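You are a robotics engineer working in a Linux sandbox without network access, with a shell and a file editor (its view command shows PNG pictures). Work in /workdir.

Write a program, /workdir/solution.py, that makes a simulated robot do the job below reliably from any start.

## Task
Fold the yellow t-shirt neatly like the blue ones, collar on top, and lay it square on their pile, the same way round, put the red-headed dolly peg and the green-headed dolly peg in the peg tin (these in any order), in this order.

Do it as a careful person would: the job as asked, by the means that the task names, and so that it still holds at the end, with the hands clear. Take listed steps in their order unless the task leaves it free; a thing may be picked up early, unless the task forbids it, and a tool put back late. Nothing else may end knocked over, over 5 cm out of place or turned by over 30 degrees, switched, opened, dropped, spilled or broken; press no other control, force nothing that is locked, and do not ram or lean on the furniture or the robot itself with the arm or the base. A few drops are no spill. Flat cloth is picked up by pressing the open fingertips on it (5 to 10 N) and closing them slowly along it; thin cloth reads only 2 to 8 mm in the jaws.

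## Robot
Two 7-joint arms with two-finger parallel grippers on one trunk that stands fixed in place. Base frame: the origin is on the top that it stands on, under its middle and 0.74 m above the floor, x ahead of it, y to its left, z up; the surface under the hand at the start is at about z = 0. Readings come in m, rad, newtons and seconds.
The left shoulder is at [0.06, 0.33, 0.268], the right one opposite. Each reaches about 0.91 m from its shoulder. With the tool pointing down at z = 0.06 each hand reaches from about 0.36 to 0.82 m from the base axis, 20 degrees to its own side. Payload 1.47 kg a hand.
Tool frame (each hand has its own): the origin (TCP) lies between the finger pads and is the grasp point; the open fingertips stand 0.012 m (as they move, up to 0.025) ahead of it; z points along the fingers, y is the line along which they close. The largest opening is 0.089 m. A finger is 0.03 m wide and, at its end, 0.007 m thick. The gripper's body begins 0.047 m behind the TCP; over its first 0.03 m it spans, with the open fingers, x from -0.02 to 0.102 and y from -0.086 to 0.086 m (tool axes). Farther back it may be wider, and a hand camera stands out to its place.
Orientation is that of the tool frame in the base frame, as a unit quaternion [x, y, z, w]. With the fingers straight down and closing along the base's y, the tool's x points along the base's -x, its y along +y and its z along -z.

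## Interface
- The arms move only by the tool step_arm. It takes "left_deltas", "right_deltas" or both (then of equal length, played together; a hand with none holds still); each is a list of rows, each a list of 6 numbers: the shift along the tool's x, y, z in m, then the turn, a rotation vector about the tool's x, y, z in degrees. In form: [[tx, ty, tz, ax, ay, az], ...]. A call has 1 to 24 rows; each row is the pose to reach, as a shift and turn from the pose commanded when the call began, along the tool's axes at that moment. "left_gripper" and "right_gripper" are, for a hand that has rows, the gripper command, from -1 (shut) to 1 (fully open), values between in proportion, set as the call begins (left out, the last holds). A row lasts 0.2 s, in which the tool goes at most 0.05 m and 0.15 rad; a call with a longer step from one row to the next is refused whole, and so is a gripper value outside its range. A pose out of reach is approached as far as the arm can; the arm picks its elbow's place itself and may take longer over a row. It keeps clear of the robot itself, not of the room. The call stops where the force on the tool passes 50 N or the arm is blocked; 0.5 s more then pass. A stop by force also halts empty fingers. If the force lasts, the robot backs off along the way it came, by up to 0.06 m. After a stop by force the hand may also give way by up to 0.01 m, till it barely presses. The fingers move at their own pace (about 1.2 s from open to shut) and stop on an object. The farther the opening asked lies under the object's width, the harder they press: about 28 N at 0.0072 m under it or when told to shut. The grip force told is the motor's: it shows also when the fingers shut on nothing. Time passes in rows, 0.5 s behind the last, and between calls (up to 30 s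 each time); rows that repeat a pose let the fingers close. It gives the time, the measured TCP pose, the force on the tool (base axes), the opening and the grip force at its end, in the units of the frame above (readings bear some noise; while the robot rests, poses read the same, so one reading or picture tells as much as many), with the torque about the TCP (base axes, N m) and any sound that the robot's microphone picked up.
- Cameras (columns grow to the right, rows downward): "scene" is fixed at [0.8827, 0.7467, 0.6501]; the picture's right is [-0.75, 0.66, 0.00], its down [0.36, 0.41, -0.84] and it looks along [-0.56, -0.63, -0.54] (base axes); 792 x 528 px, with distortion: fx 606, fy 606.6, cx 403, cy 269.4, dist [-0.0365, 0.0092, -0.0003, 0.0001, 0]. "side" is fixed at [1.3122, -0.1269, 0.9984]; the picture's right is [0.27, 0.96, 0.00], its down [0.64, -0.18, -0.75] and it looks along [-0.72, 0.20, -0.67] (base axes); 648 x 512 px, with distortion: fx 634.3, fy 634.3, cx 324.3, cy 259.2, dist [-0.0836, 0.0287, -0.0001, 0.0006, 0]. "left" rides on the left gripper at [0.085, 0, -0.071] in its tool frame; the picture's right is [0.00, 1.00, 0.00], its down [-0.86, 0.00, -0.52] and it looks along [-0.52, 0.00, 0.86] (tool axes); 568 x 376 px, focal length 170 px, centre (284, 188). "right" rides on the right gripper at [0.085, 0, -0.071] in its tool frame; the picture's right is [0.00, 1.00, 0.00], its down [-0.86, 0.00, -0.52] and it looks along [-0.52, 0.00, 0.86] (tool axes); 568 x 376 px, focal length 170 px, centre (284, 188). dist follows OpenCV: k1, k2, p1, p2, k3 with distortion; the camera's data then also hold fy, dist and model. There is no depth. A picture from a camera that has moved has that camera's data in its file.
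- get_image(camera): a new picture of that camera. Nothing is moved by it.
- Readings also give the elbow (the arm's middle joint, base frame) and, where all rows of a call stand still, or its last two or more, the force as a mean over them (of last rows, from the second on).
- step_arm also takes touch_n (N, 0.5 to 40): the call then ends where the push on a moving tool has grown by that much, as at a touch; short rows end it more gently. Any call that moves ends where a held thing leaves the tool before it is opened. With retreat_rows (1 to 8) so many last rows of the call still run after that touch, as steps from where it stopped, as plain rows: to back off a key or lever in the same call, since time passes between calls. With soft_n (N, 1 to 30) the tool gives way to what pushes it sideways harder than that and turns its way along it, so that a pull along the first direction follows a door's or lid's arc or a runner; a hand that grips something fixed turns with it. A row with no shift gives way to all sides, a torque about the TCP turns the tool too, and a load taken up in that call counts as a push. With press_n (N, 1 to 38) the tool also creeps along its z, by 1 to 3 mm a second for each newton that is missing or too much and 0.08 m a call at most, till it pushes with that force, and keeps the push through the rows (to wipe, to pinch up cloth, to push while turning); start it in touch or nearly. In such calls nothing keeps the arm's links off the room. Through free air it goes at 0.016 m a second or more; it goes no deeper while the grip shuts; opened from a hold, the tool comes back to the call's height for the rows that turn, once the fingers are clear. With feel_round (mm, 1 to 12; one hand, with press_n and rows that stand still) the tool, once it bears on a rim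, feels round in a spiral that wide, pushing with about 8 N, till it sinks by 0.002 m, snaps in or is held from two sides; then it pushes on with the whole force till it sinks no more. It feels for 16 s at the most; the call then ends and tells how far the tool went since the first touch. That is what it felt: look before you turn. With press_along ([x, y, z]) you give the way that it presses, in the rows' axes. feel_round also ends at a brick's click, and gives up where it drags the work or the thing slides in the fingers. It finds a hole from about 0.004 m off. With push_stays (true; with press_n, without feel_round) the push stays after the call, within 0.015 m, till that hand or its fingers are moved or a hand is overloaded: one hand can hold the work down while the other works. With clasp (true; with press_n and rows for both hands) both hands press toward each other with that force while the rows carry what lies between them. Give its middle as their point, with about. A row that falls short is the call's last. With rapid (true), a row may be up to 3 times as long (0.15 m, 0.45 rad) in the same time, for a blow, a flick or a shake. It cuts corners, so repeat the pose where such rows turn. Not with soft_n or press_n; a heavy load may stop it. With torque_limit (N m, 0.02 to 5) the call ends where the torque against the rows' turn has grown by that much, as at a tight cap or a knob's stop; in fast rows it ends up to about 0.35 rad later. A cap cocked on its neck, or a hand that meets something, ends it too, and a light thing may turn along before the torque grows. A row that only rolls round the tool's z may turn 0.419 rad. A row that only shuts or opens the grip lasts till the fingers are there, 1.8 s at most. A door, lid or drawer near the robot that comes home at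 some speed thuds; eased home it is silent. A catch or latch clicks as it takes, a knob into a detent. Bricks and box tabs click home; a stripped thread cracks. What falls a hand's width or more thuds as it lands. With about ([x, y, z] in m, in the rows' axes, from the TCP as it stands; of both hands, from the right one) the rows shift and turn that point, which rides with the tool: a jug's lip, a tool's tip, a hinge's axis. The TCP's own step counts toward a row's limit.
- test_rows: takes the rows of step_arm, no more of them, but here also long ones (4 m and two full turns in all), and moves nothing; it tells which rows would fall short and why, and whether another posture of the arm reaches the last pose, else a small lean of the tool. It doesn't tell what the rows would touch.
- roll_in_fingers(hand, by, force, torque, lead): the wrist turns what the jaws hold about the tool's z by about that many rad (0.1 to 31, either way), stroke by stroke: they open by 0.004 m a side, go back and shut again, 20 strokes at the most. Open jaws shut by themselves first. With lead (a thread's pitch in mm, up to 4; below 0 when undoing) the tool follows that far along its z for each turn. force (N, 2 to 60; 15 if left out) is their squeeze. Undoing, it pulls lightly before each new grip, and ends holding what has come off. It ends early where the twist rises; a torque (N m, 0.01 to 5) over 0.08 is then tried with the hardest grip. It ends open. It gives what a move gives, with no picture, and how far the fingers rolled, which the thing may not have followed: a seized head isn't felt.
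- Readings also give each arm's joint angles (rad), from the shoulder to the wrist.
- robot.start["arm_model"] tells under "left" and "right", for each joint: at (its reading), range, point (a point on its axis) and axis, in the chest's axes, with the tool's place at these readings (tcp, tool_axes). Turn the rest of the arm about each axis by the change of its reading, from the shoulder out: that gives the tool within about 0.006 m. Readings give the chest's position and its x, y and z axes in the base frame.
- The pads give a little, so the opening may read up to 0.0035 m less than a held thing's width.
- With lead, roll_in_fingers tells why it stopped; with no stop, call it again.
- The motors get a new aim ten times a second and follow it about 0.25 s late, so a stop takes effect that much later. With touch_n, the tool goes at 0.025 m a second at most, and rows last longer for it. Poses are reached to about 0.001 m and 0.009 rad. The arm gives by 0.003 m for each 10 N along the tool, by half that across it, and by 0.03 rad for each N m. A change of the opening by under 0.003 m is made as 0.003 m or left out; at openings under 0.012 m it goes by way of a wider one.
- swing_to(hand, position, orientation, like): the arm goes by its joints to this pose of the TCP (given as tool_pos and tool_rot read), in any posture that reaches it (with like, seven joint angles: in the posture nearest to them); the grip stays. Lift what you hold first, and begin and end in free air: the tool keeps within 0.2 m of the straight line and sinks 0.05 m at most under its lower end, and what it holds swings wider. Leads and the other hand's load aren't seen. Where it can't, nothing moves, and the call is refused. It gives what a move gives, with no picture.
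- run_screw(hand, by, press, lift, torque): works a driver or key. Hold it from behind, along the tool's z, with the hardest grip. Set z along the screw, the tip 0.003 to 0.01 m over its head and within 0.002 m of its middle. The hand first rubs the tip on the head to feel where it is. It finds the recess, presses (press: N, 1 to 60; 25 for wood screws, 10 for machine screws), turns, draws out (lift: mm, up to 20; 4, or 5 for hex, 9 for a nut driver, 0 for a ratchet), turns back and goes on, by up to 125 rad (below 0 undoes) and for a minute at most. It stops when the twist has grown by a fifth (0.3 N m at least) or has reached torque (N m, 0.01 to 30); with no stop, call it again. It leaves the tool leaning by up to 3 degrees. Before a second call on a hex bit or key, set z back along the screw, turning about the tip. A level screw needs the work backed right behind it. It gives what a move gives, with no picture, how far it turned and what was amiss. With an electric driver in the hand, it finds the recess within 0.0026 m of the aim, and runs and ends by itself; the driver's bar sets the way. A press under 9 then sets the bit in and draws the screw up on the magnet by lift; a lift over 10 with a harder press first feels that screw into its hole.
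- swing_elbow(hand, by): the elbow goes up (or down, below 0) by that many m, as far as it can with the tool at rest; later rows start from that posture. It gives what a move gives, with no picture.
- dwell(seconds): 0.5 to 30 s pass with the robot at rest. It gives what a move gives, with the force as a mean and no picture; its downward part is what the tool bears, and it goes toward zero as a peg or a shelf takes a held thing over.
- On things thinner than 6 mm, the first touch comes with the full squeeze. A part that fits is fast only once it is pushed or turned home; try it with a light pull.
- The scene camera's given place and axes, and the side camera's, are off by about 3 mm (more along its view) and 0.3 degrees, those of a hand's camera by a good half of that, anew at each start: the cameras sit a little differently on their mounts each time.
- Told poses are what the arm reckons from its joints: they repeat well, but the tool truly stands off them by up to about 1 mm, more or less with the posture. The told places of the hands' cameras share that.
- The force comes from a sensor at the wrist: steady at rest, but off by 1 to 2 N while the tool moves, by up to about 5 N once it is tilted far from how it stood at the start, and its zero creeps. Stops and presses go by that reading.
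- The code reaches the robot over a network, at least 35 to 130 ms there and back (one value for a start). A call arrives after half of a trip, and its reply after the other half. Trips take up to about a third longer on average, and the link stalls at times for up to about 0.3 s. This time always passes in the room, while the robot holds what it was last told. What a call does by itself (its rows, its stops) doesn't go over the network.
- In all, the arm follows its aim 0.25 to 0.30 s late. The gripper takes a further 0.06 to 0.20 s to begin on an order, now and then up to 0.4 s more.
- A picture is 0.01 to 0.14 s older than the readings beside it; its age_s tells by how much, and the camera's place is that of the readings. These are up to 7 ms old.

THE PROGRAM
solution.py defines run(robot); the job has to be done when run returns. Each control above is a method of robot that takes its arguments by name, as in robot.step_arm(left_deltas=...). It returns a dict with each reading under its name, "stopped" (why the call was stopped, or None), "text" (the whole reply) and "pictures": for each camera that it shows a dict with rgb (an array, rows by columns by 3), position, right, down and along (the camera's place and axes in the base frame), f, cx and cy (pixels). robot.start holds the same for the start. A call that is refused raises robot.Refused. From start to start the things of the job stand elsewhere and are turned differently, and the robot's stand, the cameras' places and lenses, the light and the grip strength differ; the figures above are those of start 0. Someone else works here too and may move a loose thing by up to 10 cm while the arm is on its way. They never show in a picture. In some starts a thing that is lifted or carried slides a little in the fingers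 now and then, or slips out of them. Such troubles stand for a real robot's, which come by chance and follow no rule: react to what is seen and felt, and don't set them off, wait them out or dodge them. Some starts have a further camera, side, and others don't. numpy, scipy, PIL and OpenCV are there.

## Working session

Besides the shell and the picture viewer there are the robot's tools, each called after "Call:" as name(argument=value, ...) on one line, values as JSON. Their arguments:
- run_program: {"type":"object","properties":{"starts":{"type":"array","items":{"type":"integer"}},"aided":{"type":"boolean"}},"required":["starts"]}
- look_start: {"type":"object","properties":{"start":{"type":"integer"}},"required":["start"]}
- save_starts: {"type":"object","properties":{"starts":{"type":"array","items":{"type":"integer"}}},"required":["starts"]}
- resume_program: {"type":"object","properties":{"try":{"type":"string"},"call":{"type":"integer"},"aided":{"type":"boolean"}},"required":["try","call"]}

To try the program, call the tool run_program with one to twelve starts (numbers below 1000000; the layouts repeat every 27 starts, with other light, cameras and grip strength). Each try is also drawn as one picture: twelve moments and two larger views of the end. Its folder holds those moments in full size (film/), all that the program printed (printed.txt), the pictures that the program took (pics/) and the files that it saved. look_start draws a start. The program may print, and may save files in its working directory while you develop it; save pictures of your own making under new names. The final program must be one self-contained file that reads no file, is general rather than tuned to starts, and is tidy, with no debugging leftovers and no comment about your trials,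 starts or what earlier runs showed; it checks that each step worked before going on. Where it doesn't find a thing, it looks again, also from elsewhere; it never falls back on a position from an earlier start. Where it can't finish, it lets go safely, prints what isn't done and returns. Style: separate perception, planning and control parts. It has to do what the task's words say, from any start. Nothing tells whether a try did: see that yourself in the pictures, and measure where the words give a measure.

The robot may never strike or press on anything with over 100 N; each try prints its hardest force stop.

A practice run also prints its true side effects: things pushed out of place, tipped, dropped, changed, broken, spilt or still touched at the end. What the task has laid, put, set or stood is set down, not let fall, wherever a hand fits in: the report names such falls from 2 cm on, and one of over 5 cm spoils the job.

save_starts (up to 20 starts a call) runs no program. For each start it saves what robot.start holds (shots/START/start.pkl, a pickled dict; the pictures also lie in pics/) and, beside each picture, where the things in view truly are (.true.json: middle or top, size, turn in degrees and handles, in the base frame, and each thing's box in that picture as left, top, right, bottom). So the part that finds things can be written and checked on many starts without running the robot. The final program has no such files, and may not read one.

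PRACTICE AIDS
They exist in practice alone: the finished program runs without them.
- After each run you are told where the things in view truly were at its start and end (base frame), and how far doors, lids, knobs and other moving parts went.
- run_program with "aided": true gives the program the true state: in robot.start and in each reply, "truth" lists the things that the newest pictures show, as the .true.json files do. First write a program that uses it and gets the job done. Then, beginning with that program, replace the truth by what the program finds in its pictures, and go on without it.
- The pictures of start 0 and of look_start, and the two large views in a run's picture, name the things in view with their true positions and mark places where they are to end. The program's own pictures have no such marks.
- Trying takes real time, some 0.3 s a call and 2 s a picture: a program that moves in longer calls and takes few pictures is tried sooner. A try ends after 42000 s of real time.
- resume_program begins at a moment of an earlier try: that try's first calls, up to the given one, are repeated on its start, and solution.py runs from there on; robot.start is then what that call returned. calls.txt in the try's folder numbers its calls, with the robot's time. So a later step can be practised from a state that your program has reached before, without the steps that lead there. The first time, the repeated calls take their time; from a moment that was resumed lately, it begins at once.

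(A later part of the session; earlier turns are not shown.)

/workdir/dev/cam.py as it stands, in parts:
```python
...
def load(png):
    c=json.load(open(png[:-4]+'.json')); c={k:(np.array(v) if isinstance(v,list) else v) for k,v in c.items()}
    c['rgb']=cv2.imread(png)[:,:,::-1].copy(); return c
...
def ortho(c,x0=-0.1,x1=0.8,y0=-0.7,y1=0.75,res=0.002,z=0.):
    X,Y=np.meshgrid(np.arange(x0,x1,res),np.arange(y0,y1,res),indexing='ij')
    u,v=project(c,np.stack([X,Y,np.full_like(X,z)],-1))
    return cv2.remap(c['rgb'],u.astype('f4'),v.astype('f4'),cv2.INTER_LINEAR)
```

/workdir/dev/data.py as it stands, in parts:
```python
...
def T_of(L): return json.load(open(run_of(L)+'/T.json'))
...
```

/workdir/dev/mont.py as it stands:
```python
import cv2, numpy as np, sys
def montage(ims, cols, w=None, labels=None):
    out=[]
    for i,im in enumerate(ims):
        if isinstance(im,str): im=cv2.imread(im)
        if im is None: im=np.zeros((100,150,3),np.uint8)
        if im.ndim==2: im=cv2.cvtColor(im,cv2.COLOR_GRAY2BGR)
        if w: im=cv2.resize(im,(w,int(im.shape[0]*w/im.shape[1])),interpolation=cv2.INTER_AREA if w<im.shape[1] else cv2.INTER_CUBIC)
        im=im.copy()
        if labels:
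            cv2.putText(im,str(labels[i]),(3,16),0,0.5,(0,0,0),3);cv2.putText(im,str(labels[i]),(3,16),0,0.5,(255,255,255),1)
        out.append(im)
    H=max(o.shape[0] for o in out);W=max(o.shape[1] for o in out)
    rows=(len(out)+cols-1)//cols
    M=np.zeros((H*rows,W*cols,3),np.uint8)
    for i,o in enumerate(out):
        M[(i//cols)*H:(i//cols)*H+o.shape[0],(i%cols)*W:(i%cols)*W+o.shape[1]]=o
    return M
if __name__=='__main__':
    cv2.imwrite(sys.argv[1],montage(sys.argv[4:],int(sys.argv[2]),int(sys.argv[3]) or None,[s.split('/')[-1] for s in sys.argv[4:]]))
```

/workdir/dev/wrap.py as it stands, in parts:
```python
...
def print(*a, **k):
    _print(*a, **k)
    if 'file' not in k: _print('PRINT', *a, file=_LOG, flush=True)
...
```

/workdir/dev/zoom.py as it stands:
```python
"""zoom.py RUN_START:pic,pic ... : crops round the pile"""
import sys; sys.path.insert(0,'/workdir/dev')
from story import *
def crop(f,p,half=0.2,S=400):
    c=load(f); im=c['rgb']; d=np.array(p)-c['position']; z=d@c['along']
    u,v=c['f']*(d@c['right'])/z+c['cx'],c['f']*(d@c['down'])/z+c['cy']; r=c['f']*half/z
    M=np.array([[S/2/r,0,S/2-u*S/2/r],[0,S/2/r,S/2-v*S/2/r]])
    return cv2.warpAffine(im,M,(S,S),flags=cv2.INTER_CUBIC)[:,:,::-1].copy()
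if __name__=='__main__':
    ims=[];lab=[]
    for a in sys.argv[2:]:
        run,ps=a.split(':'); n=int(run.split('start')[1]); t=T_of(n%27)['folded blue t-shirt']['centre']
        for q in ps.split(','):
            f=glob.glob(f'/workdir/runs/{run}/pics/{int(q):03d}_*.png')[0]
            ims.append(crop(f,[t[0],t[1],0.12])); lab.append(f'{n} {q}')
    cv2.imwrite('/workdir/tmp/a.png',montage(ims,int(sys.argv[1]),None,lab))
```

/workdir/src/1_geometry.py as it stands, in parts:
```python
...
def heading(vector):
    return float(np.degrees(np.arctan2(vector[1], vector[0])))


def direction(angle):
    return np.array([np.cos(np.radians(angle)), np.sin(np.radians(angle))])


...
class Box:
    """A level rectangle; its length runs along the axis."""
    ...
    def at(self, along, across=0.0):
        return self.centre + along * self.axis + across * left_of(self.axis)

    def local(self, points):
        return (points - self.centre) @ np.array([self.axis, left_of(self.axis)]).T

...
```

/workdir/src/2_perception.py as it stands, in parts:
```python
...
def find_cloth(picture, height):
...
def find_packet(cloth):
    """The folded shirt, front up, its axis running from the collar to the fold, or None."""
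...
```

Call:
run_program(starts=[135,136,137,138,139,140,141,142,143,144,145,146])

```text
start 135: the program ran to its end; ended at 196 s after 102 calls; force stops 0; side effects: none; picture: runs/033_start135/film.png
truly, at the start (base frame, m): yellow t-shirt middle [0.316, -0.126, 0.032], its own corners (two of the hem, then the upper outer ends) [[0.299, -0.049, 0.001], [0.318, -0.119, 0.001], [0.225, -0.19, 0.001], [0.384, -0.06, 0.001]], the middle of its top edge [0.306, -0.213, 0.005], 21% lying open; red-headed dolly peg middle [0.562, 0.356, 0.016], turned 39.0 degrees; peg tin top [0.442, 0.305, 0.012], turned 90.0 degrees; green-headed dolly peg middle [0.612, 0.286, 0.016], turned 4.0 degrees; peg tin middle [0.442, 0.305, 0.031], turned 90.0 degrees; peg board middle [0.52, 0.305, 0.004], turned 90.0 degrees; folded blue t-shirt middle [0.519, 0.51, 0.039], turned 91.0 degrees; folded blue t-shirt middle [0.52, 0.518, 0.018], turned 89.0 degrees; linen board middle [0.52, 0.515, 0.004], turned 90.0 degrees
truly, at the end (base frame, m): yellow t-shirt middle [0.516, 0.505, 0.065], its own corners (two of the hem, then the upper outer ends) [[0.445, 0.481, 0.061], [0.438, 0.544, 0.058], [0.503, 0.544, 0.063], [0.523, 0.46, 0.064]], the middle of its top edge [0.408, 0.494, 0.051], 27% lying open; red-headed dolly peg middle [0.464, 0.305, 0.02], turned 90.0 degrees; peg tin top [0.445, 0.305, 0.012], turned 90.0 degrees; green-headed dolly peg middle [0.43, 0.306, 0.02], turned -89.0 degrees; peg tin middle [0.445, 0.305, 0.031], turned 90.0 degrees; peg board middle [0.52, 0.305, 0.004], turned 90.0 degrees; folded blue t-shirt middle [0.515, 0.499, 0.039], turned 95.0 degrees; folded blue t-shirt middle [0.513, 0.505, 0.018],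 turned 92.0 degrees; ironing basket middle [0.478, -0.379, 0.04], turned -171.0 degrees; linen board middle [0.52, 0.515, 0.004], turned 90.0 degrees
Done: the yellow shirt lies folded on the pile, and both pegs are in the tin.

start 136: the program ran to its end; ended at 248 s after 143 calls; force stops 0; side effects: none; picture: runs/033_start136/film.png
truly, at the start (base frame, m): yellow t-shirt middle [0.424, -0.191, 0.032], its own corners (two of the hem, then the upper outer ends) [[0.439, -0.113, 0.001], [0.429, -0.185, 0.001], [0.316, -0.215, 0.001], [0.513, -0.156, 0.001]], the middle of its top edge [0.382, -0.267, 0.005], 21% lying open; red-headed dolly peg middle [0.565, 0.193, 0.016], turned -98.0 degrees; peg tin top [0.451, 0.176, 0.012], turned 88.0 degrees; green-headed dolly peg middle [0.656, 0.233, 0.016], turned -29.0 degrees; peg tin middle [0.451, 0.176, 0.031], turned 88.0 degrees; peg board middle [0.529, 0.174, 0.004], turned 88.0 degrees; folded blue t-shirt middle [0.519, 0.41, 0.039], turned 91.0 degrees; folded blue t-shirt middle [0.52, 0.419, 0.018], turned 89.0 degrees; linen board middle [0.52, 0.415, 0.004], turned 90.0 degrees
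truly, at the end (base frame, m): yellow t-shirt middle [0.539, 0.414, 0.064], its own corners (two of the hem, then the upper outer ends) [[0.46, 0.366, 0.056], [0.463, 0.456, 0.059], [0.515, 0.436, 0.054], [0.531, 0.357, 0.068]], the middle of its top edge [0.432, 0.42, 0.051], 27% lying open; red-headed dolly peg middle [0.476, 0.174, 0.02], turned -92.0 degrees; peg tin top [0.458, 0.175, 0.012], turned 89.0 degrees; green-headed dolly peg middle [0.447, 0.176, 0.02], turned -93.0 degrees; peg tin middle [0.458, 0.175, 0.031], turned 89.0 degrees; peg board middle [0.529, 0.174, 0.004], turned 88.0 degrees; folded blue t-shirt middle [0.519, 0.41, 0.039], turned 91.0 degrees; folded blue t-shirt middle [0.519, 0.419, 0.018], turned 89.0 degrees; linen board middle [0.52, 0.415, 0.004], turned 90.0 degrees; ironing basket middle [0.539, -0.485, 0.04], turned 164.0 degrees
A move on the shirt failed: the cloth is not in the jaws
Not done: the pegs are not both in the tin (not in the tin: the green peg).

start 137: the program ran to its end; ended at 198 s after 103 calls; force stops 0; side effects: none; picture: runs/033_start137/film.png
truly, at the start (base frame, m): yellow t-shirt middle [0.242, -0.102, 0.032], its own corners (two of the hem, then the upper outer ends) [[0.243, -0.023, 0.001], [0.246, -0.096, 0.001], [0.14, -0.145, 0.001], [0.323, -0.052, 0.001]], the middle of its top edge [0.214, -0.185, 0.005], 21% lying open; red-headed dolly peg middle [0.369, 0.268, 0.016], turned -71.0 degrees; peg tin top [0.292, 0.255, 0.012], turned 90.0 degrees; green-headed dolly peg middle [0.457, 0.231, 0.016], turned 38.0 degrees; peg tin middle [0.292, 0.255, 0.031], turned 90.0 degrees; peg board middle [0.37, 0.255, 0.004], turned 90.0 degrees; folded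 blue t-shirt middle [0.393, 0.456, 0.039], turned 87.0 degrees; folded blue t-shirt middle [0.395, 0.467, 0.018], turned 85.0 degrees; linen board middle [0.395, 0.46, 0.004], turned 86.0 degrees; ironing basket middle [0.384, -0.399, 0.04], turned 165.0 degrees
truly, at the end (base frame, m): yellow t-shirt middle [0.406, 0.454, 0.064], its own corners (two of the hem, then the upper outer ends) [[0.328, 0.407, 0.059], [0.345, 0.494, 0.059], [0.394, 0.512, 0.063], [0.4, 0.367, 0.059]], the middle of its top edge [0.285, 0.459, 0.051], 29% lying open; red-headed dolly peg middle [0.305, 0.256, 0.02], turned -95.0 degrees; peg tin top [0.286, 0.26, 0.012], turned 87.0 degrees; green-headed dolly peg middle [0.269, 0.263, 0.02], turned 86.0 degrees; peg tin middle [0.286, 0.26, 0.031], turned 87.0 degrees; peg board middle [0.37, 0.255, 0.004], turned 90.0 degrees; folded blue t-shirt middle [0.393, 0.456, 0.039], turned 87.0 degrees; ironing basket middle [0.384, -0.399, 0.04], turned 165.0 degrees; folded blue t-shirt middle [0.395, 0.467, 0.018], turned 85.0 degrees; linen board middle [0.395, 0.46, 0.004], turned 86.0 degrees
Done: the yellow shirt lies folded on the pile, and both pegs are in the tin.

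start 138: the program ran to its end; ended at 237 s after 122 calls; force stops 0; side effects: none; picture: runs/033_start138/film.png
truly, at the start (base frame, m): yellow t-shirt middle [0.316, -0.238, 0.032], its own corners (two of the hem, then the upper outer ends) [[0.298, -0.161, 0.001], [0.318, -0.23, 0.001], [0.226, -0.304, 0.001], [0.383, -0.171, 0.001]], the middle of its top edge [0.307, -0.325, 0.005], 21% lying open; red-headed dolly peg middle [0.571, 0.29, 0.008], turned 6.0 degrees; peg tin top [0.442, 0.205, 0.012], turned 90.0 degrees; green-headed dolly peg middle [0.651, 0.165, 0.016], turned 178.0 degrees; peg tin middle [0.442, 0.205, 0.031], turned 90.0 degrees; peg board middle [0.52, 0.205, 0.004], turned 90.0 degrees; folded blue t-shirt middle [0.519, 0.41, 0.039], turned 91.0 degrees
truly, at the end (base frame, m): yellow t-shirt middle [0.532, 0.411, 0.063], its own corners (two of the hem, then the upper outer ends) [[0.455, 0.375, 0.058], [0.454, 0.442, 0.057], [0.531, 0.433, 0.059], [0.519, 0.349, 0.061]], the middle of its top edge [0.426, 0.417, 0.051], 27% lying open; red-headed dolly peg middle [0.464, 0.203, 0.02], turned -92.0 degrees; peg tin top [0.445, 0.205, 0.012], turned 90.0 degrees; green-headed dolly peg middle [0.431, 0.205, 0.02], turned 90.0 degrees; peg tin middle [0.445, 0.205, 0.031], turned 90.0 degrees; peg board middle [0.52, 0.205, 0.004], turned 90.0 degrees; folded blue t-shirt middle [0.519, 0.41, 0.039], turned 91.0 degrees; folded blue t-shirt middle [0.52, 0.418, 0.018], turned 89.0 degrees; linen board middle [0.52, 0.415, 0.004], turned 90.0 degrees; ironing basket middle [0.56, -0.489, 0.04], turned -177.0 degrees
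Done: the yellow shirt lies folded on the pile, and both pegs are in the tin.

start 139: the program ran to its end; ended at 236 s after 131 calls; force stops 0; side effects: none; picture: runs/033_start139/film.png
truly, at the start (base frame, m): yellow t-shirt middle [0.345, -0.257, 0.032], its own corners (two of the hem, then the upper outer ends) [[0.357, -0.178, 0.001], [0.349, -0.251, 0.001], [0.237, -0.284, 0.001], [0.432, -0.219, 0.001]], the middle of its top edge [0.304, -0.334, 0.005], 21% lying open; red-headed dolly peg middle [0.548, 0.221, 0.016], turned 79.0 degrees; peg tin top [0.444, 0.193, 0.012], turned 91.0 degrees; green-headed dolly peg middle [0.605, 0.111, 0.008], turned 14.0 degrees; peg tin middle [0.444, 0.193, 0.031], turned 91.0 degrees; peg board middle [0.522, 0.195, 0.004], turned 91.0 degrees; folded blue t-shirt middle [0.519, 0.41, 0.039], turned 91.0 degrees; folded blue t-shirt middle [0.52, 0.419, 0.018], turned 89.0 degrees; linen board middle [0.52, 0.415, 0.004], turned 90.0 degrees; ironing basket middle [0.538, -0.481, 0.04], turned -164.0 degrees
truly, at the end (base frame, m): yellow t-shirt middle [0.533, 0.411, 0.063], its own corners (two of the hem, then the upper outer ends) [[0.452, 0.373, 0.059], [0.449, 0.445, 0.058], [0.519, 0.444, 0.063], [0.54, 0.357, 0.06]], the middle of its top edge [0.42, 0.414, 0.051], 28% lying open; red-headed dolly peg middle [0.512, 0.177, 0.016], turned 85.0 degrees; peg tin top [0.448, 0.193, 0.012], turned 92.0 degrees; green-headed dolly peg middle [0.464, 0.198, 0.02], turned -88.0 degrees; peg tin middle [0.448, 0.193, 0.031], turned 92.0 degrees; peg board middle [0.521, 0.197, 0.004], turned 92.0 degrees; folded blue t-shirt middle [0.519, 0.41, 0.039], turned 91.0 degrees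; folded blue t-shirt middle [0.519, 0.419, 0.018], turned 89.0 degrees; linen board middle [0.52, 0.415, 0.004], turned 90.0 degrees
A try with the red peg failed: it is not in the jaws
A try with the red peg failed: the fingers met something on the way down
A try with the red peg failed: the fingers met something on the way down
A try with the red peg failed: the fingers met something on the way down
A try with the red peg failed: the fingers met something on the way down
Not done: the pegs are not both in the tin (not in the tin: the red peg).

start 140: the program ran to its end; ended at 223 s after 116 calls; force stops 0; side effects: none; picture: runs/033_start140/film.png
truly, at the start (base frame, m): yellow t-shirt middle [0.242, -0.19, 0.032], its own corners (two of the hem, then the upper outer ends) [[0.264, -0.113, 0.001], [0.247, -0.184, 0.001], [0.132, -0.203, 0.001], [0.333, -0.164, 0.001]], the middle of its top edge [0.192, -0.261, 0.005], 21% lying open; red-headed dolly peg middle [0.438, 0.195, 0.016], turned -62.0 degrees; peg tin top [0.292, 0.255, 0.012], turned 90.0 degrees; green-headed dolly peg middle [0.409, 0.266, 0.016], turned -175.0 degrees; folded blue t-shirt middle [0.398, 0.452, 0.039], turned 93.0 degrees; folded blue t-shirt middle [0.398, 0.459, 0.018], turned 90.0 degrees; linen board middle [0.399, 0.457, 0.004], turned 92.0 degrees; peg board middle [0.37, 0.255, 0.004], turned 90.0 degrees; peg tin middle [0.292, 0.255, 0.031], turned 90.0 degrees
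truly, at the end (base frame, m): yellow t-shirt middle [0.41, 0.455, 0.062], its own corners (two of the hem, then the upper outer ends) [[0.332, 0.442, 0.064], [0.331, 0.484, 0.06], [0.434, 0.559, 0.031], [0.411, 0.407, 0.062]], the middle of its top edge [0.291, 0.445, 0.051], 28% lying open; red-headed dolly peg middle [0.309, 0.253, 0.02], turned -91.0 degrees; peg tin top [0.289, 0.255, 0.012], turned 90.0 degrees; green-headed dolly peg middle [0.274, 0.253, 0.02], turned 90.0 degrees; peg tin middle [0.289, 0.255, 0.031], turned 90.0 degrees; peg board middle [0.37, 0.255, 0.004], turned 90.0 degrees; folded blue t-shirt middle [0.398, 0.452, 0.039], turned 93.0 degrees; ironing basket middle [0.343, -0.408, 0.04], turned 174.0 degrees; folded blue t-shirt middle [0.398, 0.459, 0.018], turned 90.0 degrees; linen board middle [0.399, 0.457, 0.004], turned 92.0 degrees
A try with the green peg failed: stopped in row 3 (left hand): the held thing left the tool; the commanded pose is now the measured one
Done: the yellow shirt lies folded on the pile, and both pegs are in the tin.

start 141: the program ran to its end; ended at 199 s after 103 calls; force stops 0; side effects: none; picture: runs/033_start141/film.png
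truly, at the start (base frame, m): yellow t-shirt middle [0.284, -0.137, 0.032], its own corners (two of the hem, then the upper outer ends) [[0.294, -0.058, 0.001], [0.288, -0.131, 0.001], [0.177, -0.168, 0.001], [0.37, -0.097, 0.001]], the middle of its top edge [0.246, -0.216, 0.005], 21% lying open; red-headed dolly peg middle [0.4, 0.264, 0.016], turned 43.0 degrees; peg tin top [0.292, 0.255, 0.012], turned 90.0 degrees; green-headed dolly peg middle [0.496, 0.245, 0.016], turned 179.0 degrees; peg tin middle [0.292, 0.255, 0.031], turned 90.0 degrees; peg board middle [0.37, 0.255, 0.004], turned 90.0 degrees; folded blue t-shirt middle [0.363, 0.462, 0.039], turned 93.0 degrees; folded blue t-shirt middle [0.363, 0.469, 0.018], turned 90.0 degrees; linen board middle [0.364, 0.467, 0.004], turned 91.0 degrees; ironing basket middle [0.383, -0.406, 0.04], turned 177.0 degrees
truly, at the end (base frame, m): yellow t-shirt middle [0.378, 0.467, 0.063], its own corners (two of the hem, then the upper outer ends) [[0.318, 0.434, 0.059], [0.31, 0.488, 0.057], [0.356, 0.51, 0.062], [0.356, 0.42, 0.058]], the middle of its top edge [0.261, 0.463, 0.051], 29% lying open; red-headed dolly peg middle [0.313, 0.256, 0.02], turned 92.0 degrees; peg tin top [0.298, 0.255, 0.012], turned 90.0 degrees; green-headed dolly peg middle [0.286, 0.256, 0.02], turned 90.0 degrees; peg tin middle [0.298, 0.255, 0.031], turned 90.0 degrees; peg board middle [0.37, 0.255, 0.004], turned 90.0 degrees; folded blue t-shirt middle [0.363, 0.462, 0.039], turned 93.0 degrees; ironing basket middle [0.383, -0.406, 0.04], turned 177.0 degrees; folded blue t-shirt middle [0.363, 0.469, 0.018], turned 90.0 degrees; linen board middle [0.364, 0.467, 0.004], turned 91.0 degrees
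Done: the yellow shirt lies folded on the pile, and both pegs are in the tin.

start 142: the program ran to its end; ended at 205 s after 110 calls; force stops 0; side effects: none; picture: runs/033_start142/film.png
truly, at the start (base frame, m): yellow t-shirt middle [0.433, -0.224, 0.032], its own corners (two of the hem, then the upper outer ends) [[0.401, -0.151, 0.001], [0.434, -0.217, 0.001], [0.357, -0.306, 0.001], [0.486, -0.145, 0.001]], the middle of its top edge [0.441, -0.311, 0.005], 21% lying open; red-headed dolly peg middle [0.536, 0.162, 0.016], turned 115.0 degrees; peg tin top [0.442, 0.205, 0.012], turned 90.0 degrees; green-headed dolly peg middle [0.647, 0.122, 0.014], turned 92.0 degrees; folded blue t-shirt middle [0.567, 0.405, 0.039], turned 94.0 degrees; folded blue t-shirt middle [0.565, 0.411, 0.018], turned 92.0 degrees; linen board middle [0.568, 0.41, 0.004], turned 93.0 degrees
truly, at the end (base frame, m): yellow t-shirt middle [0.579, 0.406, 0.064], its own corners (two of the hem, then the upper outer ends) [[0.511, 0.371, 0.059], [0.503, 0.429, 0.06], [0.57, 0.432, 0.066], [0.562, 0.354, 0.071]], the middle of its top edge [0.469, 0.415, 0.053], 28% lying open; red-headed dolly peg middle [0.458, 0.202, 0.02], turned 88.0 degrees; peg tin top [0.439, 0.205, 0.012], turned 90.0 degrees; green-headed dolly peg middle [0.424, 0.201, 0.02], turned 90.0 degrees; peg tin middle [0.439, 0.205, 0.031], turned 90.0 degrees; peg board middle [0.52, 0.205, 0.004], turned 90.0 degrees; folded blue t-shirt middle [0.567, 0.405, 0.039], turned 94.0 degrees; folded blue t-shirt middle [0.565, 0.411, 0.018], turned 92.0 degrees; linen board middle [0.568, 0.41, 0.004], turned 93.0 degrees; ironing basket middle [0.501, -0.476, 0.04],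 turned 178.0 degrees
Done: the yellow shirt lies folded on the pile, and both pegs are in the tin.

start 143: the program ran to its end; ended at 200 s after 102 calls; force stops 0; side effects: none; picture: runs/033_start143/film.png
truly, at the start (base frame, m): yellow t-shirt middle [0.41, -0.223, 0.032], its own corners (two of the hem, then the upper outer ends) [[0.426, -0.145, 0.001], [0.415, -0.217, 0.001], [0.302, -0.246, 0.001], [0.499, -0.189, 0.001]], the middle of its top edge [0.367, -0.299, 0.005], 21% lying open; red-headed dolly peg middle [0.543, 0.188, 0.016], turned 95.0 degrees; peg tin top [0.445, 0.189, 0.012], turned 89.0 degrees; green-headed dolly peg middle [0.644, 0.207, 0.016], turned -160.0 degrees; peg tin middle [0.445, 0.189, 0.031], turned 89.0 degrees; peg board middle [0.523, 0.188, 0.004], turned 89.0 degrees; folded blue t-shirt middle [0.508, 0.411, 0.039], turned 91.0 degrees; folded blue t-shirt middle [0.509, 0.419, 0.018], turned 89.0 degrees; linen board middle [0.509, 0.416, 0.004], turned 90.0 degrees
truly, at the end (base frame, m): yellow t-shirt middle [0.519, 0.406, 0.063], its own corners (two of the hem, then the upper outer ends) [[0.445, 0.369, 0.062], [0.449, 0.432, 0.058], [0.508, 0.446, 0.062], [0.515, 0.345, 0.063]], the middle of its top edge [0.407, 0.411, 0.051], 28% lying open; red-headed dolly peg middle [0.462, 0.181, 0.02], turned 89.0 degrees; peg tin top [0.443, 0.189, 0.012], turned 89.0 degrees; green-headed dolly peg middle [0.427, 0.179, 0.02], turned 90.0 degrees; peg tin middle [0.443, 0.189, 0.031], turned 89.0 degrees; peg board middle [0.523, 0.188, 0.004], turned 89.0 degrees; folded blue t-shirt middle [0.508, 0.411, 0.039], turned 91.0 degrees; folded blue t-shirt middle [0.509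, 0.419, 0.018], turned 89.0 degrees; linen board middle [0.509, 0.416, 0.004], turned 90.0 degrees; ironing basket middle [0.5, -0.508, 0.04], turned -178.0 degrees
Done: the yellow shirt lies folded on the pile, and both pegs are in the tin.

start 144: the program ran to its end; ended at 205 s after 112 calls; force stops 0; side effects: none; picture: runs/033_start144/film.png
truly, at the start (base frame, m): yellow t-shirt middle [0.257, -0.142, 0.032], its own corners (two of the hem, then the upper outer ends) [[0.277, -0.065, 0.001], [0.262, -0.137, 0.001], [0.147, -0.159, 0.001], [0.347, -0.114, 0.001]], the middle of its top edge [0.21, -0.216, 0.005], 21% lying open; red-headed dolly peg middle [0.406, 0.253, 0.016], turned 102.0 degrees; peg tin top [0.292, 0.255, 0.012], turned 90.0 degrees; green-headed dolly peg middle [0.484, 0.248, 0.016], turned 57.0 degrees; folded blue t-shirt middle [0.398, 0.449, 0.039], turned 90.0 degrees; folded blue t-shirt middle [0.399, 0.458, 0.018], turned 88.0 degrees; peg board middle [0.37, 0.255, 0.004], turned 90.0 degrees; peg tin middle [0.292, 0.255, 0.031], turned 90.0 degrees; linen board middle [0.399, 0.453, 0.004], turned 89.0 degrees
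truly, at the end (base frame, m): yellow t-shirt middle [0.416, 0.453, 0.064], its own corners (two of the hem, then the upper outer ends) [[0.331, 0.402, 0.056], [0.341, 0.508, 0.057], [0.418, 0.551, 0.051], [0.447, 0.373, 0.065]], the middle of its top edge [0.298, 0.451, 0.051], 29% lying open; red-headed dolly peg middle [0.275, 0.255, 0.02], turned 90.0 degrees; peg tin top [0.29, 0.255, 0.012], turned 90.0 degrees; green-headed dolly peg middle [0.311, 0.251, 0.02], turned 88.0 degrees; peg tin middle [0.29, 0.255, 0.031], turned 90.0 degrees; peg board middle [0.37, 0.255, 0.004], turned 90.0 degrees; folded blue t-shirt middle [0.397, 0.449, 0.039], turned 90.0 degrees; folded blue t-shirt middle [0.399, 0.458, 0.018], turned 88.0 degrees; ironing basket middle [0.343, -0.427, 0.04], turned -179.0 degrees; linen board middle [0.399, 0.453, 0.004], turned 89.0 degrees
A try with the red peg failed: it is not in the jaws
Done: the yellow shirt lies folded on the pile, and both pegs are in the tin.

start 145: the program ran to its end; ended at 196 s after 102 calls; force stops 0; side effects: none; picture: runs/033_start145/film.png
truly, at the start (base frame, m): yellow t-shirt middle [0.297, -0.102, 0.032], its own corners (two of the hem, then the upper outer ends) [[0.313, -0.024, 0.001], [0.302, -0.096, 0.001], [0.189, -0.125, 0.001], [0.386, -0.068, 0.001]], the middle of its top edge [0.254, -0.178, 0.005], 21% lying open; red-headed dolly peg middle [0.428, 0.249, 0.016], turned -98.0 degrees; peg tin top [0.342, 0.305, 0.012], turned 90.0 degrees; green-headed dolly peg middle [0.56, 0.274, 0.014], turned 127.0 degrees; peg tin middle [0.342, 0.305, 0.031], turned 90.0 degrees; peg board middle [0.42, 0.305, 0.004], turned 90.0 degrees; folded blue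 t-shirt middle [0.434, 0.512, 0.039], turned 88.0 degrees; folded blue t-shirt middle [0.435, 0.523, 0.018], turned 86.0 degrees; linen board middle [0.435, 0.517, 0.004], turned 87.0 degrees; ironing basket middle [0.409, -0.355, 0.04], turned 178.0 degrees
truly, at the end (base frame, m): yellow t-shirt middle [0.447, 0.519, 0.064], its own corners (two of the hem, then the upper outer ends) [[0.362, 0.49, 0.058], [0.369, 0.554, 0.059], [0.433, 0.579, 0.058], [0.451, 0.427, 0.06]], the middle of its top edge [0.34, 0.532, 0.051], 28% lying open; red-headed dolly peg middle [0.363, 0.308, 0.02], turned -91.0 degrees; peg tin top [0.345, 0.305, 0.012], turned 90.0 degrees; green-headed dolly peg middle [0.334, 0.308, 0.02], turned 90.0 degrees; peg tin middle [0.345, 0.305, 0.031], turned 90.0 degrees; peg board middle [0.42, 0.305, 0.004], turned 90.0 degrees; ironing basket middle [0.409, -0.355, 0.04], turned 178.0 degrees; folded blue t-shirt middle [0.434, 0.512, 0.039], turned 88.0 degrees; folded blue t-shirt middle [0.435, 0.523, 0.018], turned 86.0 degrees; linen board middle [0.435, 0.517, 0.004], turned 87.0 degrees
Done: the yellow shirt lies folded on the pile, and both pegs are in the tin.

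start 146: the program ran to its end; ended at 205 s after 109 calls; force stops 0; side effects: none; picture: runs/033_start146/film.png
truly, at the start (base frame, m): yellow t-shirt middle [0.202, -0.002, 0.032], its own corners (two of the hem, then the upper outer ends) [[0.187, 0.077, 0.001], [0.204, 0.006, 0.001], [0.109, -0.063, 0.001], [0.271, 0.063, 0.001]], the middle of its top edge [0.19, -0.088, 0.005], 20% lying open; red-headed dolly peg middle [0.393, 0.326, 0.016], turned 120.0 degrees; peg tin top [0.299, 0.337, 0.012], turned 94.0 degrees; green-headed dolly peg middle [0.502, 0.308, 0.016], turned 135.0 degrees; folded blue t-shirt middle [0.366, 0.56, 0.039], turned 88.0 degrees; folded blue t-shirt middle [0.368, 0.571, 0.018], turned 85.0 degrees; linen board middle [0.368, 0.565, 0.004], turned 86.0 degrees; peg tin middle [0.299, 0.337, 0.031], turned 94.0 degrees; peg board middle [0.377, 0.342, 0.004], turned 94.0 degrees
truly, at the end (base frame, m): yellow t-shirt middle [0.38, 0.565, 0.065], its own corners (two of the hem, then the upper outer ends) [[0.305, 0.542, 0.064], [0.318, 0.589, 0.057], [0.364, 0.615, 0.07], [0.367, 0.523, 0.065]], the middle of its top edge [0.271, 0.565, 0.051], 27% lying open; red-headed dolly peg middle [0.316, 0.337, 0.02], turned 93.0 degrees; peg tin top [0.296, 0.337, 0.012], turned 94.0 degrees; green-headed dolly peg middle [0.281, 0.333, 0.02], turned 93.0 degrees; peg tin middle [0.296, 0.337, 0.031], turned 94.0 degrees; peg board middle [0.377, 0.342, 0.004], turned 94.0 degrees; ironing basket middle [0.322, -0.345, 0.04], turned 173.0 degrees; folded blue t-shirt middle [0.366, 0.56, 0.039], turned 88.0 degrees; folded blue t-shirt middle [0.368, 0.571, 0.018], turned 85.0 degrees; linen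 board middle [0.368, 0.565, 0.004], turned 86.0 degrees
Done: the yellow shirt lies folded on the pile, and both pegs are in the tin.
```

```bash
cd /workdir
cat dev/scenes.py; cat dev/onpile.py; ls runs/033_start139 runs/033_start139/film; cat runs/033_start139/calls.txt | head -20
```

```text
"""scenes.py RUN [starts]: last film frame, cropped round the pile"""
import sys; sys.path.insert(0,'/workdir/dev')
from zoom import *
runs=sorted(glob.glob(f'/workdir/runs/{sys.argv[1]}_*'),key=lambda r:int(r.split('start')[1]))
if sys.argv[2:]: runs=[r for r in runs if r.split('start')[1] in sys.argv[2:]]
ims=[];lab=[]
for run in runs:
    n=int(run.split('start')[1]); t=T_of(n%27)['folded blue t-shirt']['centre']
    c=load(run+'/pics/000_scene.png'); im=cv2.imread(sorted(glob.glob(run+'/film/*.png'))[-1]); k=im.shape[1]/c['rgb'].shape[1]
    d=np.array([t[0],t[1],0.06])-c['position']; z=d@c['along']; S=380
    u,v=k*(c['f']*(d@c['right'])/z+c['cx']),k*(c['f']*(d@c['down'])/z+c['cy']); r=k*c['f']*0.17/z
    M=np.array([[S/2/r,0,S/2-u*S/2/r],[0,S/2/r,S/2-v*S/2/r]])
    ims.append(cv2.warpAffine(im,M,(S,S),flags=cv2.INTER_CUBIC)); lab.append(str(n))
cv2.imwrite('/workdir/tmp/a.png',montage(ims,4,None,lab))
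"""onpile.py RUN [starts]: every overhead look at the packet on the pile, with the true pile outline"""
import sys; sys.path.insert(0,'/workdir/dev')
from zoom import *
runs=sorted(glob.glob(f'/workdir/runs/{sys.argv[1]}_*'),key=lambda r:int(r.split('start')[1]))
if sys.argv[2:]: runs=[r for r in runs if r.split('start')[1] in sys.argv[2:]]
ims=[];lab=[]
for run in runs:
    n=run.split('start')[1]
    for f,c,T,nxt,last in photos(run):
        if 'find_cloth' not in nxt or T['yellow t-shirt']['centre'][2]<0.05: continue
        b=T['folded blue t-shirt']; t=b['centre']; y=T['yellow t-shirt']; S=250; res=0.3/S
        im=ortho(load(f),t[0]-0.15,t[0]+0.15,t[1]-0.15,t[1]+0.15,res=res,z=0.064)[:S,:S,::-1].copy()
        B=Box(np.zeros(2),direction(b['yaw']-90),0.229,0.189)
        cv2.polylines(im,[np.array([(B.at(i*0.1145,j*0.0945)[::-1]+0.15)/res for i,j in ((1,1),(1,-1),(-1,-1),(-1,1))]).round().astype('i4')],True,(255,255,255),1)
        ims.append(im); lab.append(f'{n} c{c}'); B.centre=np.array(t[:2])
        q=B.local(np.array(y['corners'])[:,:2]); q=q[np.lexsort((q[:,1]>0,q[:,0]>0))]
        print(n,c,'pile',t[:2],b['yaw'],'top',y['top_z'],'neck',(B.local(np.array(y['neck'][:2]))*1000).round().astype(int).tolist(),'corners',(q*1000).round().astype(int).tolist())
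cv2.imwrite('/workdir/tmp/a.png',montage(ims,6,None,lab))
runs/033_start139:
calls.txt
film
film.png
pics
printed.txt
solution.py

runs/033_start139/film:
00_0s.png
01_24s.png
02_37s.png
03_55s.png
04_74s.png
05_91s.png
06_109s.png
07_129s.png
08_153s.png
09_181s.png
10_201s.png
11_236s.png
1 3.2 s swing_to
2 7.9 s swing_to
3 7.9 s get_image
4 8.0 s get_image
5 9.1 s step_arm
6 9.2 s get_image
7 12.0 s step_arm
8 12.1 s get_image
9 12.2 s get_image
10 14.2 s step_arm
11 14.2 s get_image
12 17.4 s step_arm
13 18.6 s step_arm
14 24.2 s step_arm
15 28.3 s step_arm
16 31.4 s step_arm
17 34.9 s step_arm
18 37.3 s step_arm
19 39.7 s step_arm
20 39.7 s get_image
```

View /workdir/runs/033_start139/film.png

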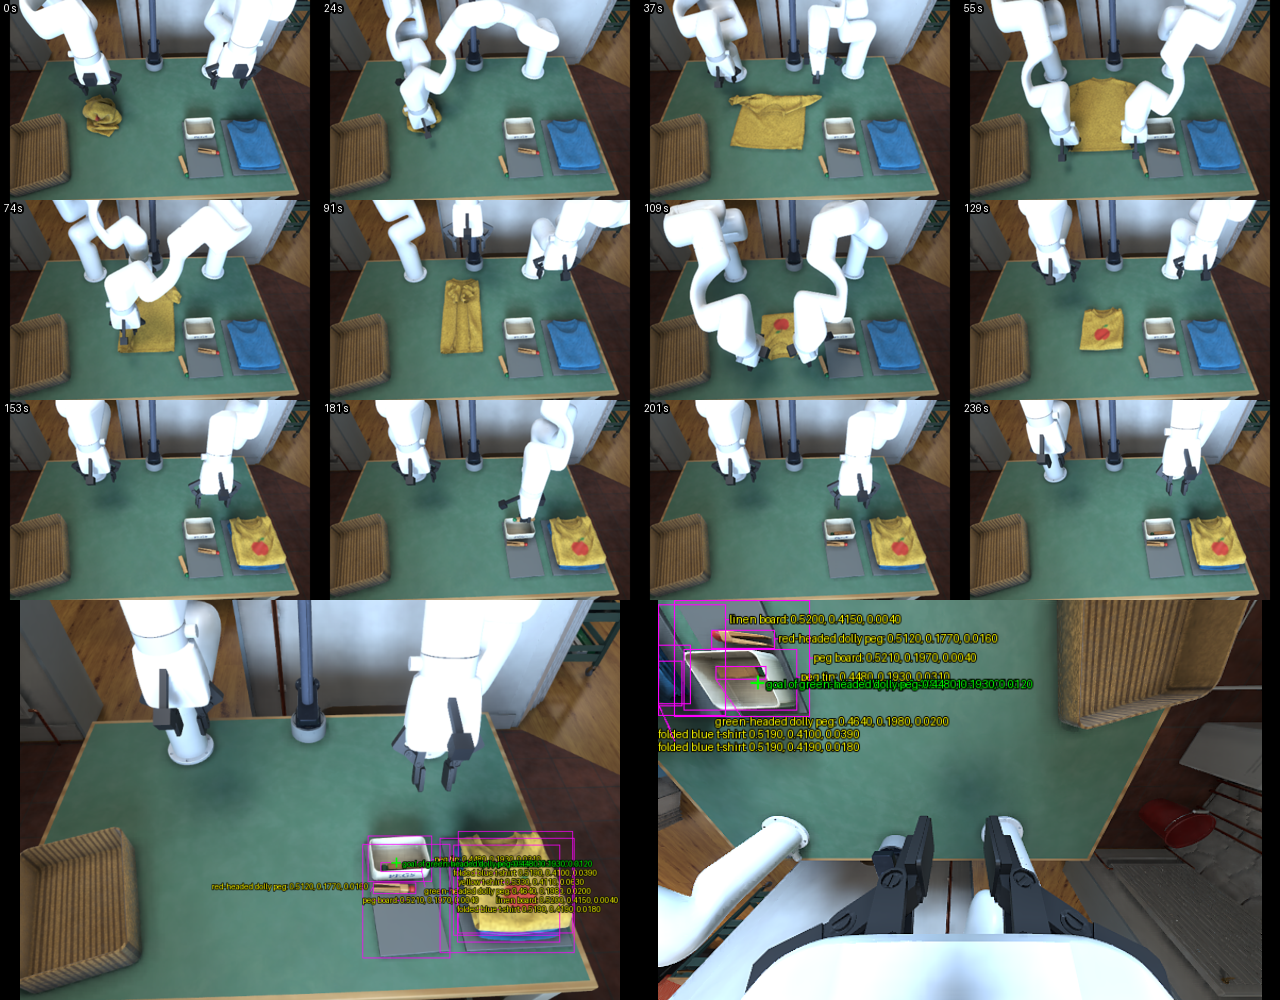

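```bash
cd /workdir && python3 dev/scenes.py 033 && cp tmp/a.png tmp/b.png && cat dev/zoom.py dev/tops.py | head -60; ls runs/033_start136/pics | grep png | tr '\n' ' '
```

```text
"""zoom.py RUN_START:pic,pic ... : crops round the pile"""
import sys; sys.path.insert(0,'/workdir/dev')
from story import *
def crop(f,p,half=0.2,S=400):
    c=load(f); im=c['rgb']; d=np.array(p)-c['position']; z=d@c['along']
    u,v=c['f']*(d@c['right'])/z+c['cx'],c['f']*(d@c['down'])/z+c['cy']; r=c['f']*half/z
    M=np.array([[S/2/r,0,S/2-u*S/2/r],[0,S/2/r,S/2-v*S/2/r]])
    return cv2.warpAffine(im,M,(S,S),flags=cv2.INTER_CUBIC)[:,:,::-1].copy()
if __name__=='__main__':
    ims=[];lab=[]
    for a in sys.argv[2:]:
        run,ps=a.split(':'); n=int(run.split('start')[1]); t=T_of(n%27)['folded blue t-shirt']['centre']
        for q in ps.split(','):
            f=glob.glob(f'/workdir/runs/{run}/pics/{int(q):03d}_*.png')[0]
            ims.append(crop(f,[t[0],t[1],0.12])); lab.append(f'{n} {q}')
    cv2.imwrite('/workdir/tmp/a.png',montage(ims,int(sys.argv[1]),None,lab))
import sys,glob; sys.path.insert(0,'/workdir/dev')
from mont import *; from cam import *
def top(png,res=0.0015,box=(0.04,0.62,-0.36,0.3),z=0.003):
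    return ortho(load(png),*box,res=res,z=z)[:,:,::-1].copy()
000_left.png 000_right.png 000_scene.png 000_side.png 004_left.png 005_right.png 007_left.png 009_left.png 010_left.png 013_right.png 025_right.png 037_right.png 046_right.png 056_right.png 065_right.png 075_right.png 085_right.png 087_left.png 101_left.png 103_left.png 104_left.png 106_left.png 114_left.png 119_left.png 120_left.png 122_left.png 130_left.png 135_left.png 136_left.png 138_left.png 140_left.png 142_left.png 143_left.png 146_left.png 148_left.png 150_left.png 151_left.png 153_left.png 155_left.png 157_left.png 159_left.png 162_left.png 163_left.png 165_left.png 167_left.png 169_left.png 
```

View /workdir/tmp/b.png

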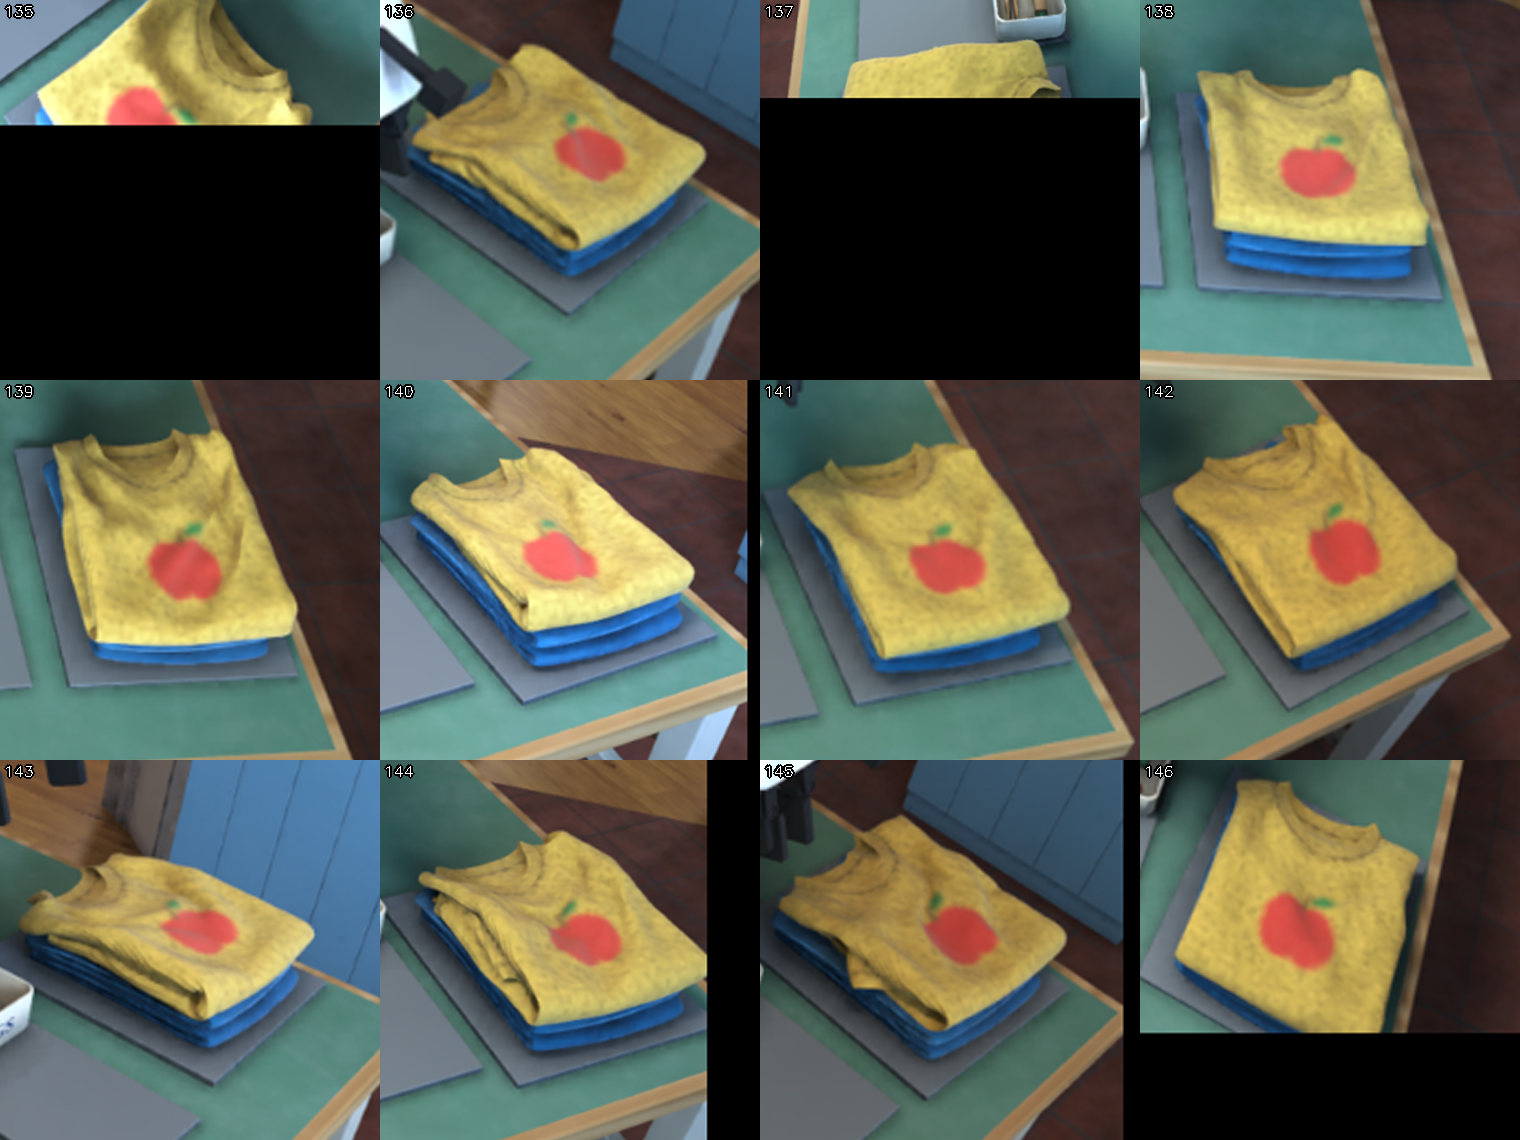

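```bash
cd /workdir && cat > dev/final.py <<'EOF'
"""final.py RUN [starts]: last overhead look at the pile (no log needed), with the pile's outline at the start"""
import sys; sys.path.insert(0,'/workdir/dev')
from zoom import *
runs=sorted(glob.glob(f'/workdir/runs/{sys.argv[1]}_*'),key=lambda r:int(r.split('start')[1]))
if sys.argv[2:]: runs=[r for r in runs if r.split('start')[1] in sys.argv[2:]]
ims=[];lab=[]
for run in runs:
    n=int(run.split('start')[1]); b=T_of(n%27)['folded blue t-shirt']; t=b['centre']
    F=[f for f in sorted(glob.glob(run+'/pics/*left.png'))[1:] if np.linalg.norm(np.array(json.load(open(f[:-3]+'json'))['position'][:2])-t[:2]-[.015,0])<.05]
    p=load(F[-1]); S=330; res=0.3/S
    im=ortho(p,t[0]-0.15,t[0]+0.15,t[1]-0.15,t[1]+0.15,res=res,z=0.064)[:S,:S,::-1].copy()
    B=Box(np.zeros(2),direction(b['yaw']-90),0.229,0.189)
    cv2.polylines(im,[np.array([(B.at(i*0.1145,j*0.0945)[::-1]+0.15)/res for i,j in ((1,1),(1,-1),(-1,-1),(-1,1))]).round().astype('i4')],True,(255,255,255),1)
    ims.append(im); lab.append(f'{n} {F[-1][-12:-9]}'); B.centre=np.array(t[:2])
    c=find_cloth(p,.064)
    if c is None: print(n,'no cloth'); continue
    k=find_packet(c); q=B.local(c.points); lo,hi=np.percentile(q,[.1,99.9],axis=0)*1000
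    print(n,'x %.0f..%.0f y %.0f..%.0f'%(lo[0],hi[0],lo[1],hi[1]), 'packet L%.0f W%.0f turn %.0f'%(k.length*1e3,k.width*1e3,heading(k.axis)-heading(B.axis)) if k else 'no packet')
cv2.imwrite('/workdir/tmp/a.png',montage(ims,4,None,lab))
EOF
python3 dev/final.py 033
```

```text
135 x -112..91 y -99..93 packet L197 W187 turn 2
136 x -87..123 y -92..101 packet L206 W189 turn -2
137 x -109..113 y -101..102 packet L214 W195 turn 1
138 x -96..113 y -92..94 packet L205 W181 turn -0
139 x -98..113 y -88..99 packet L207 W181 turn -1
140 x -111..107 y -86..101 packet L213 W182 turn 0
141 x -102..118 y -91..101 packet L217 W189 turn 2
142 x -104..108 y -93..99 packet L204 W187 turn -1
143 x -106..110 y -104..89 packet L211 W189 turn 1
144 x -100..118 y -89..109 packet L212 W191 turn 2
145 x -99..113 y -91..109 packet L207 W191 turn -1
146 x -102..113 y -86..99 packet L210 W182 turn 3
```

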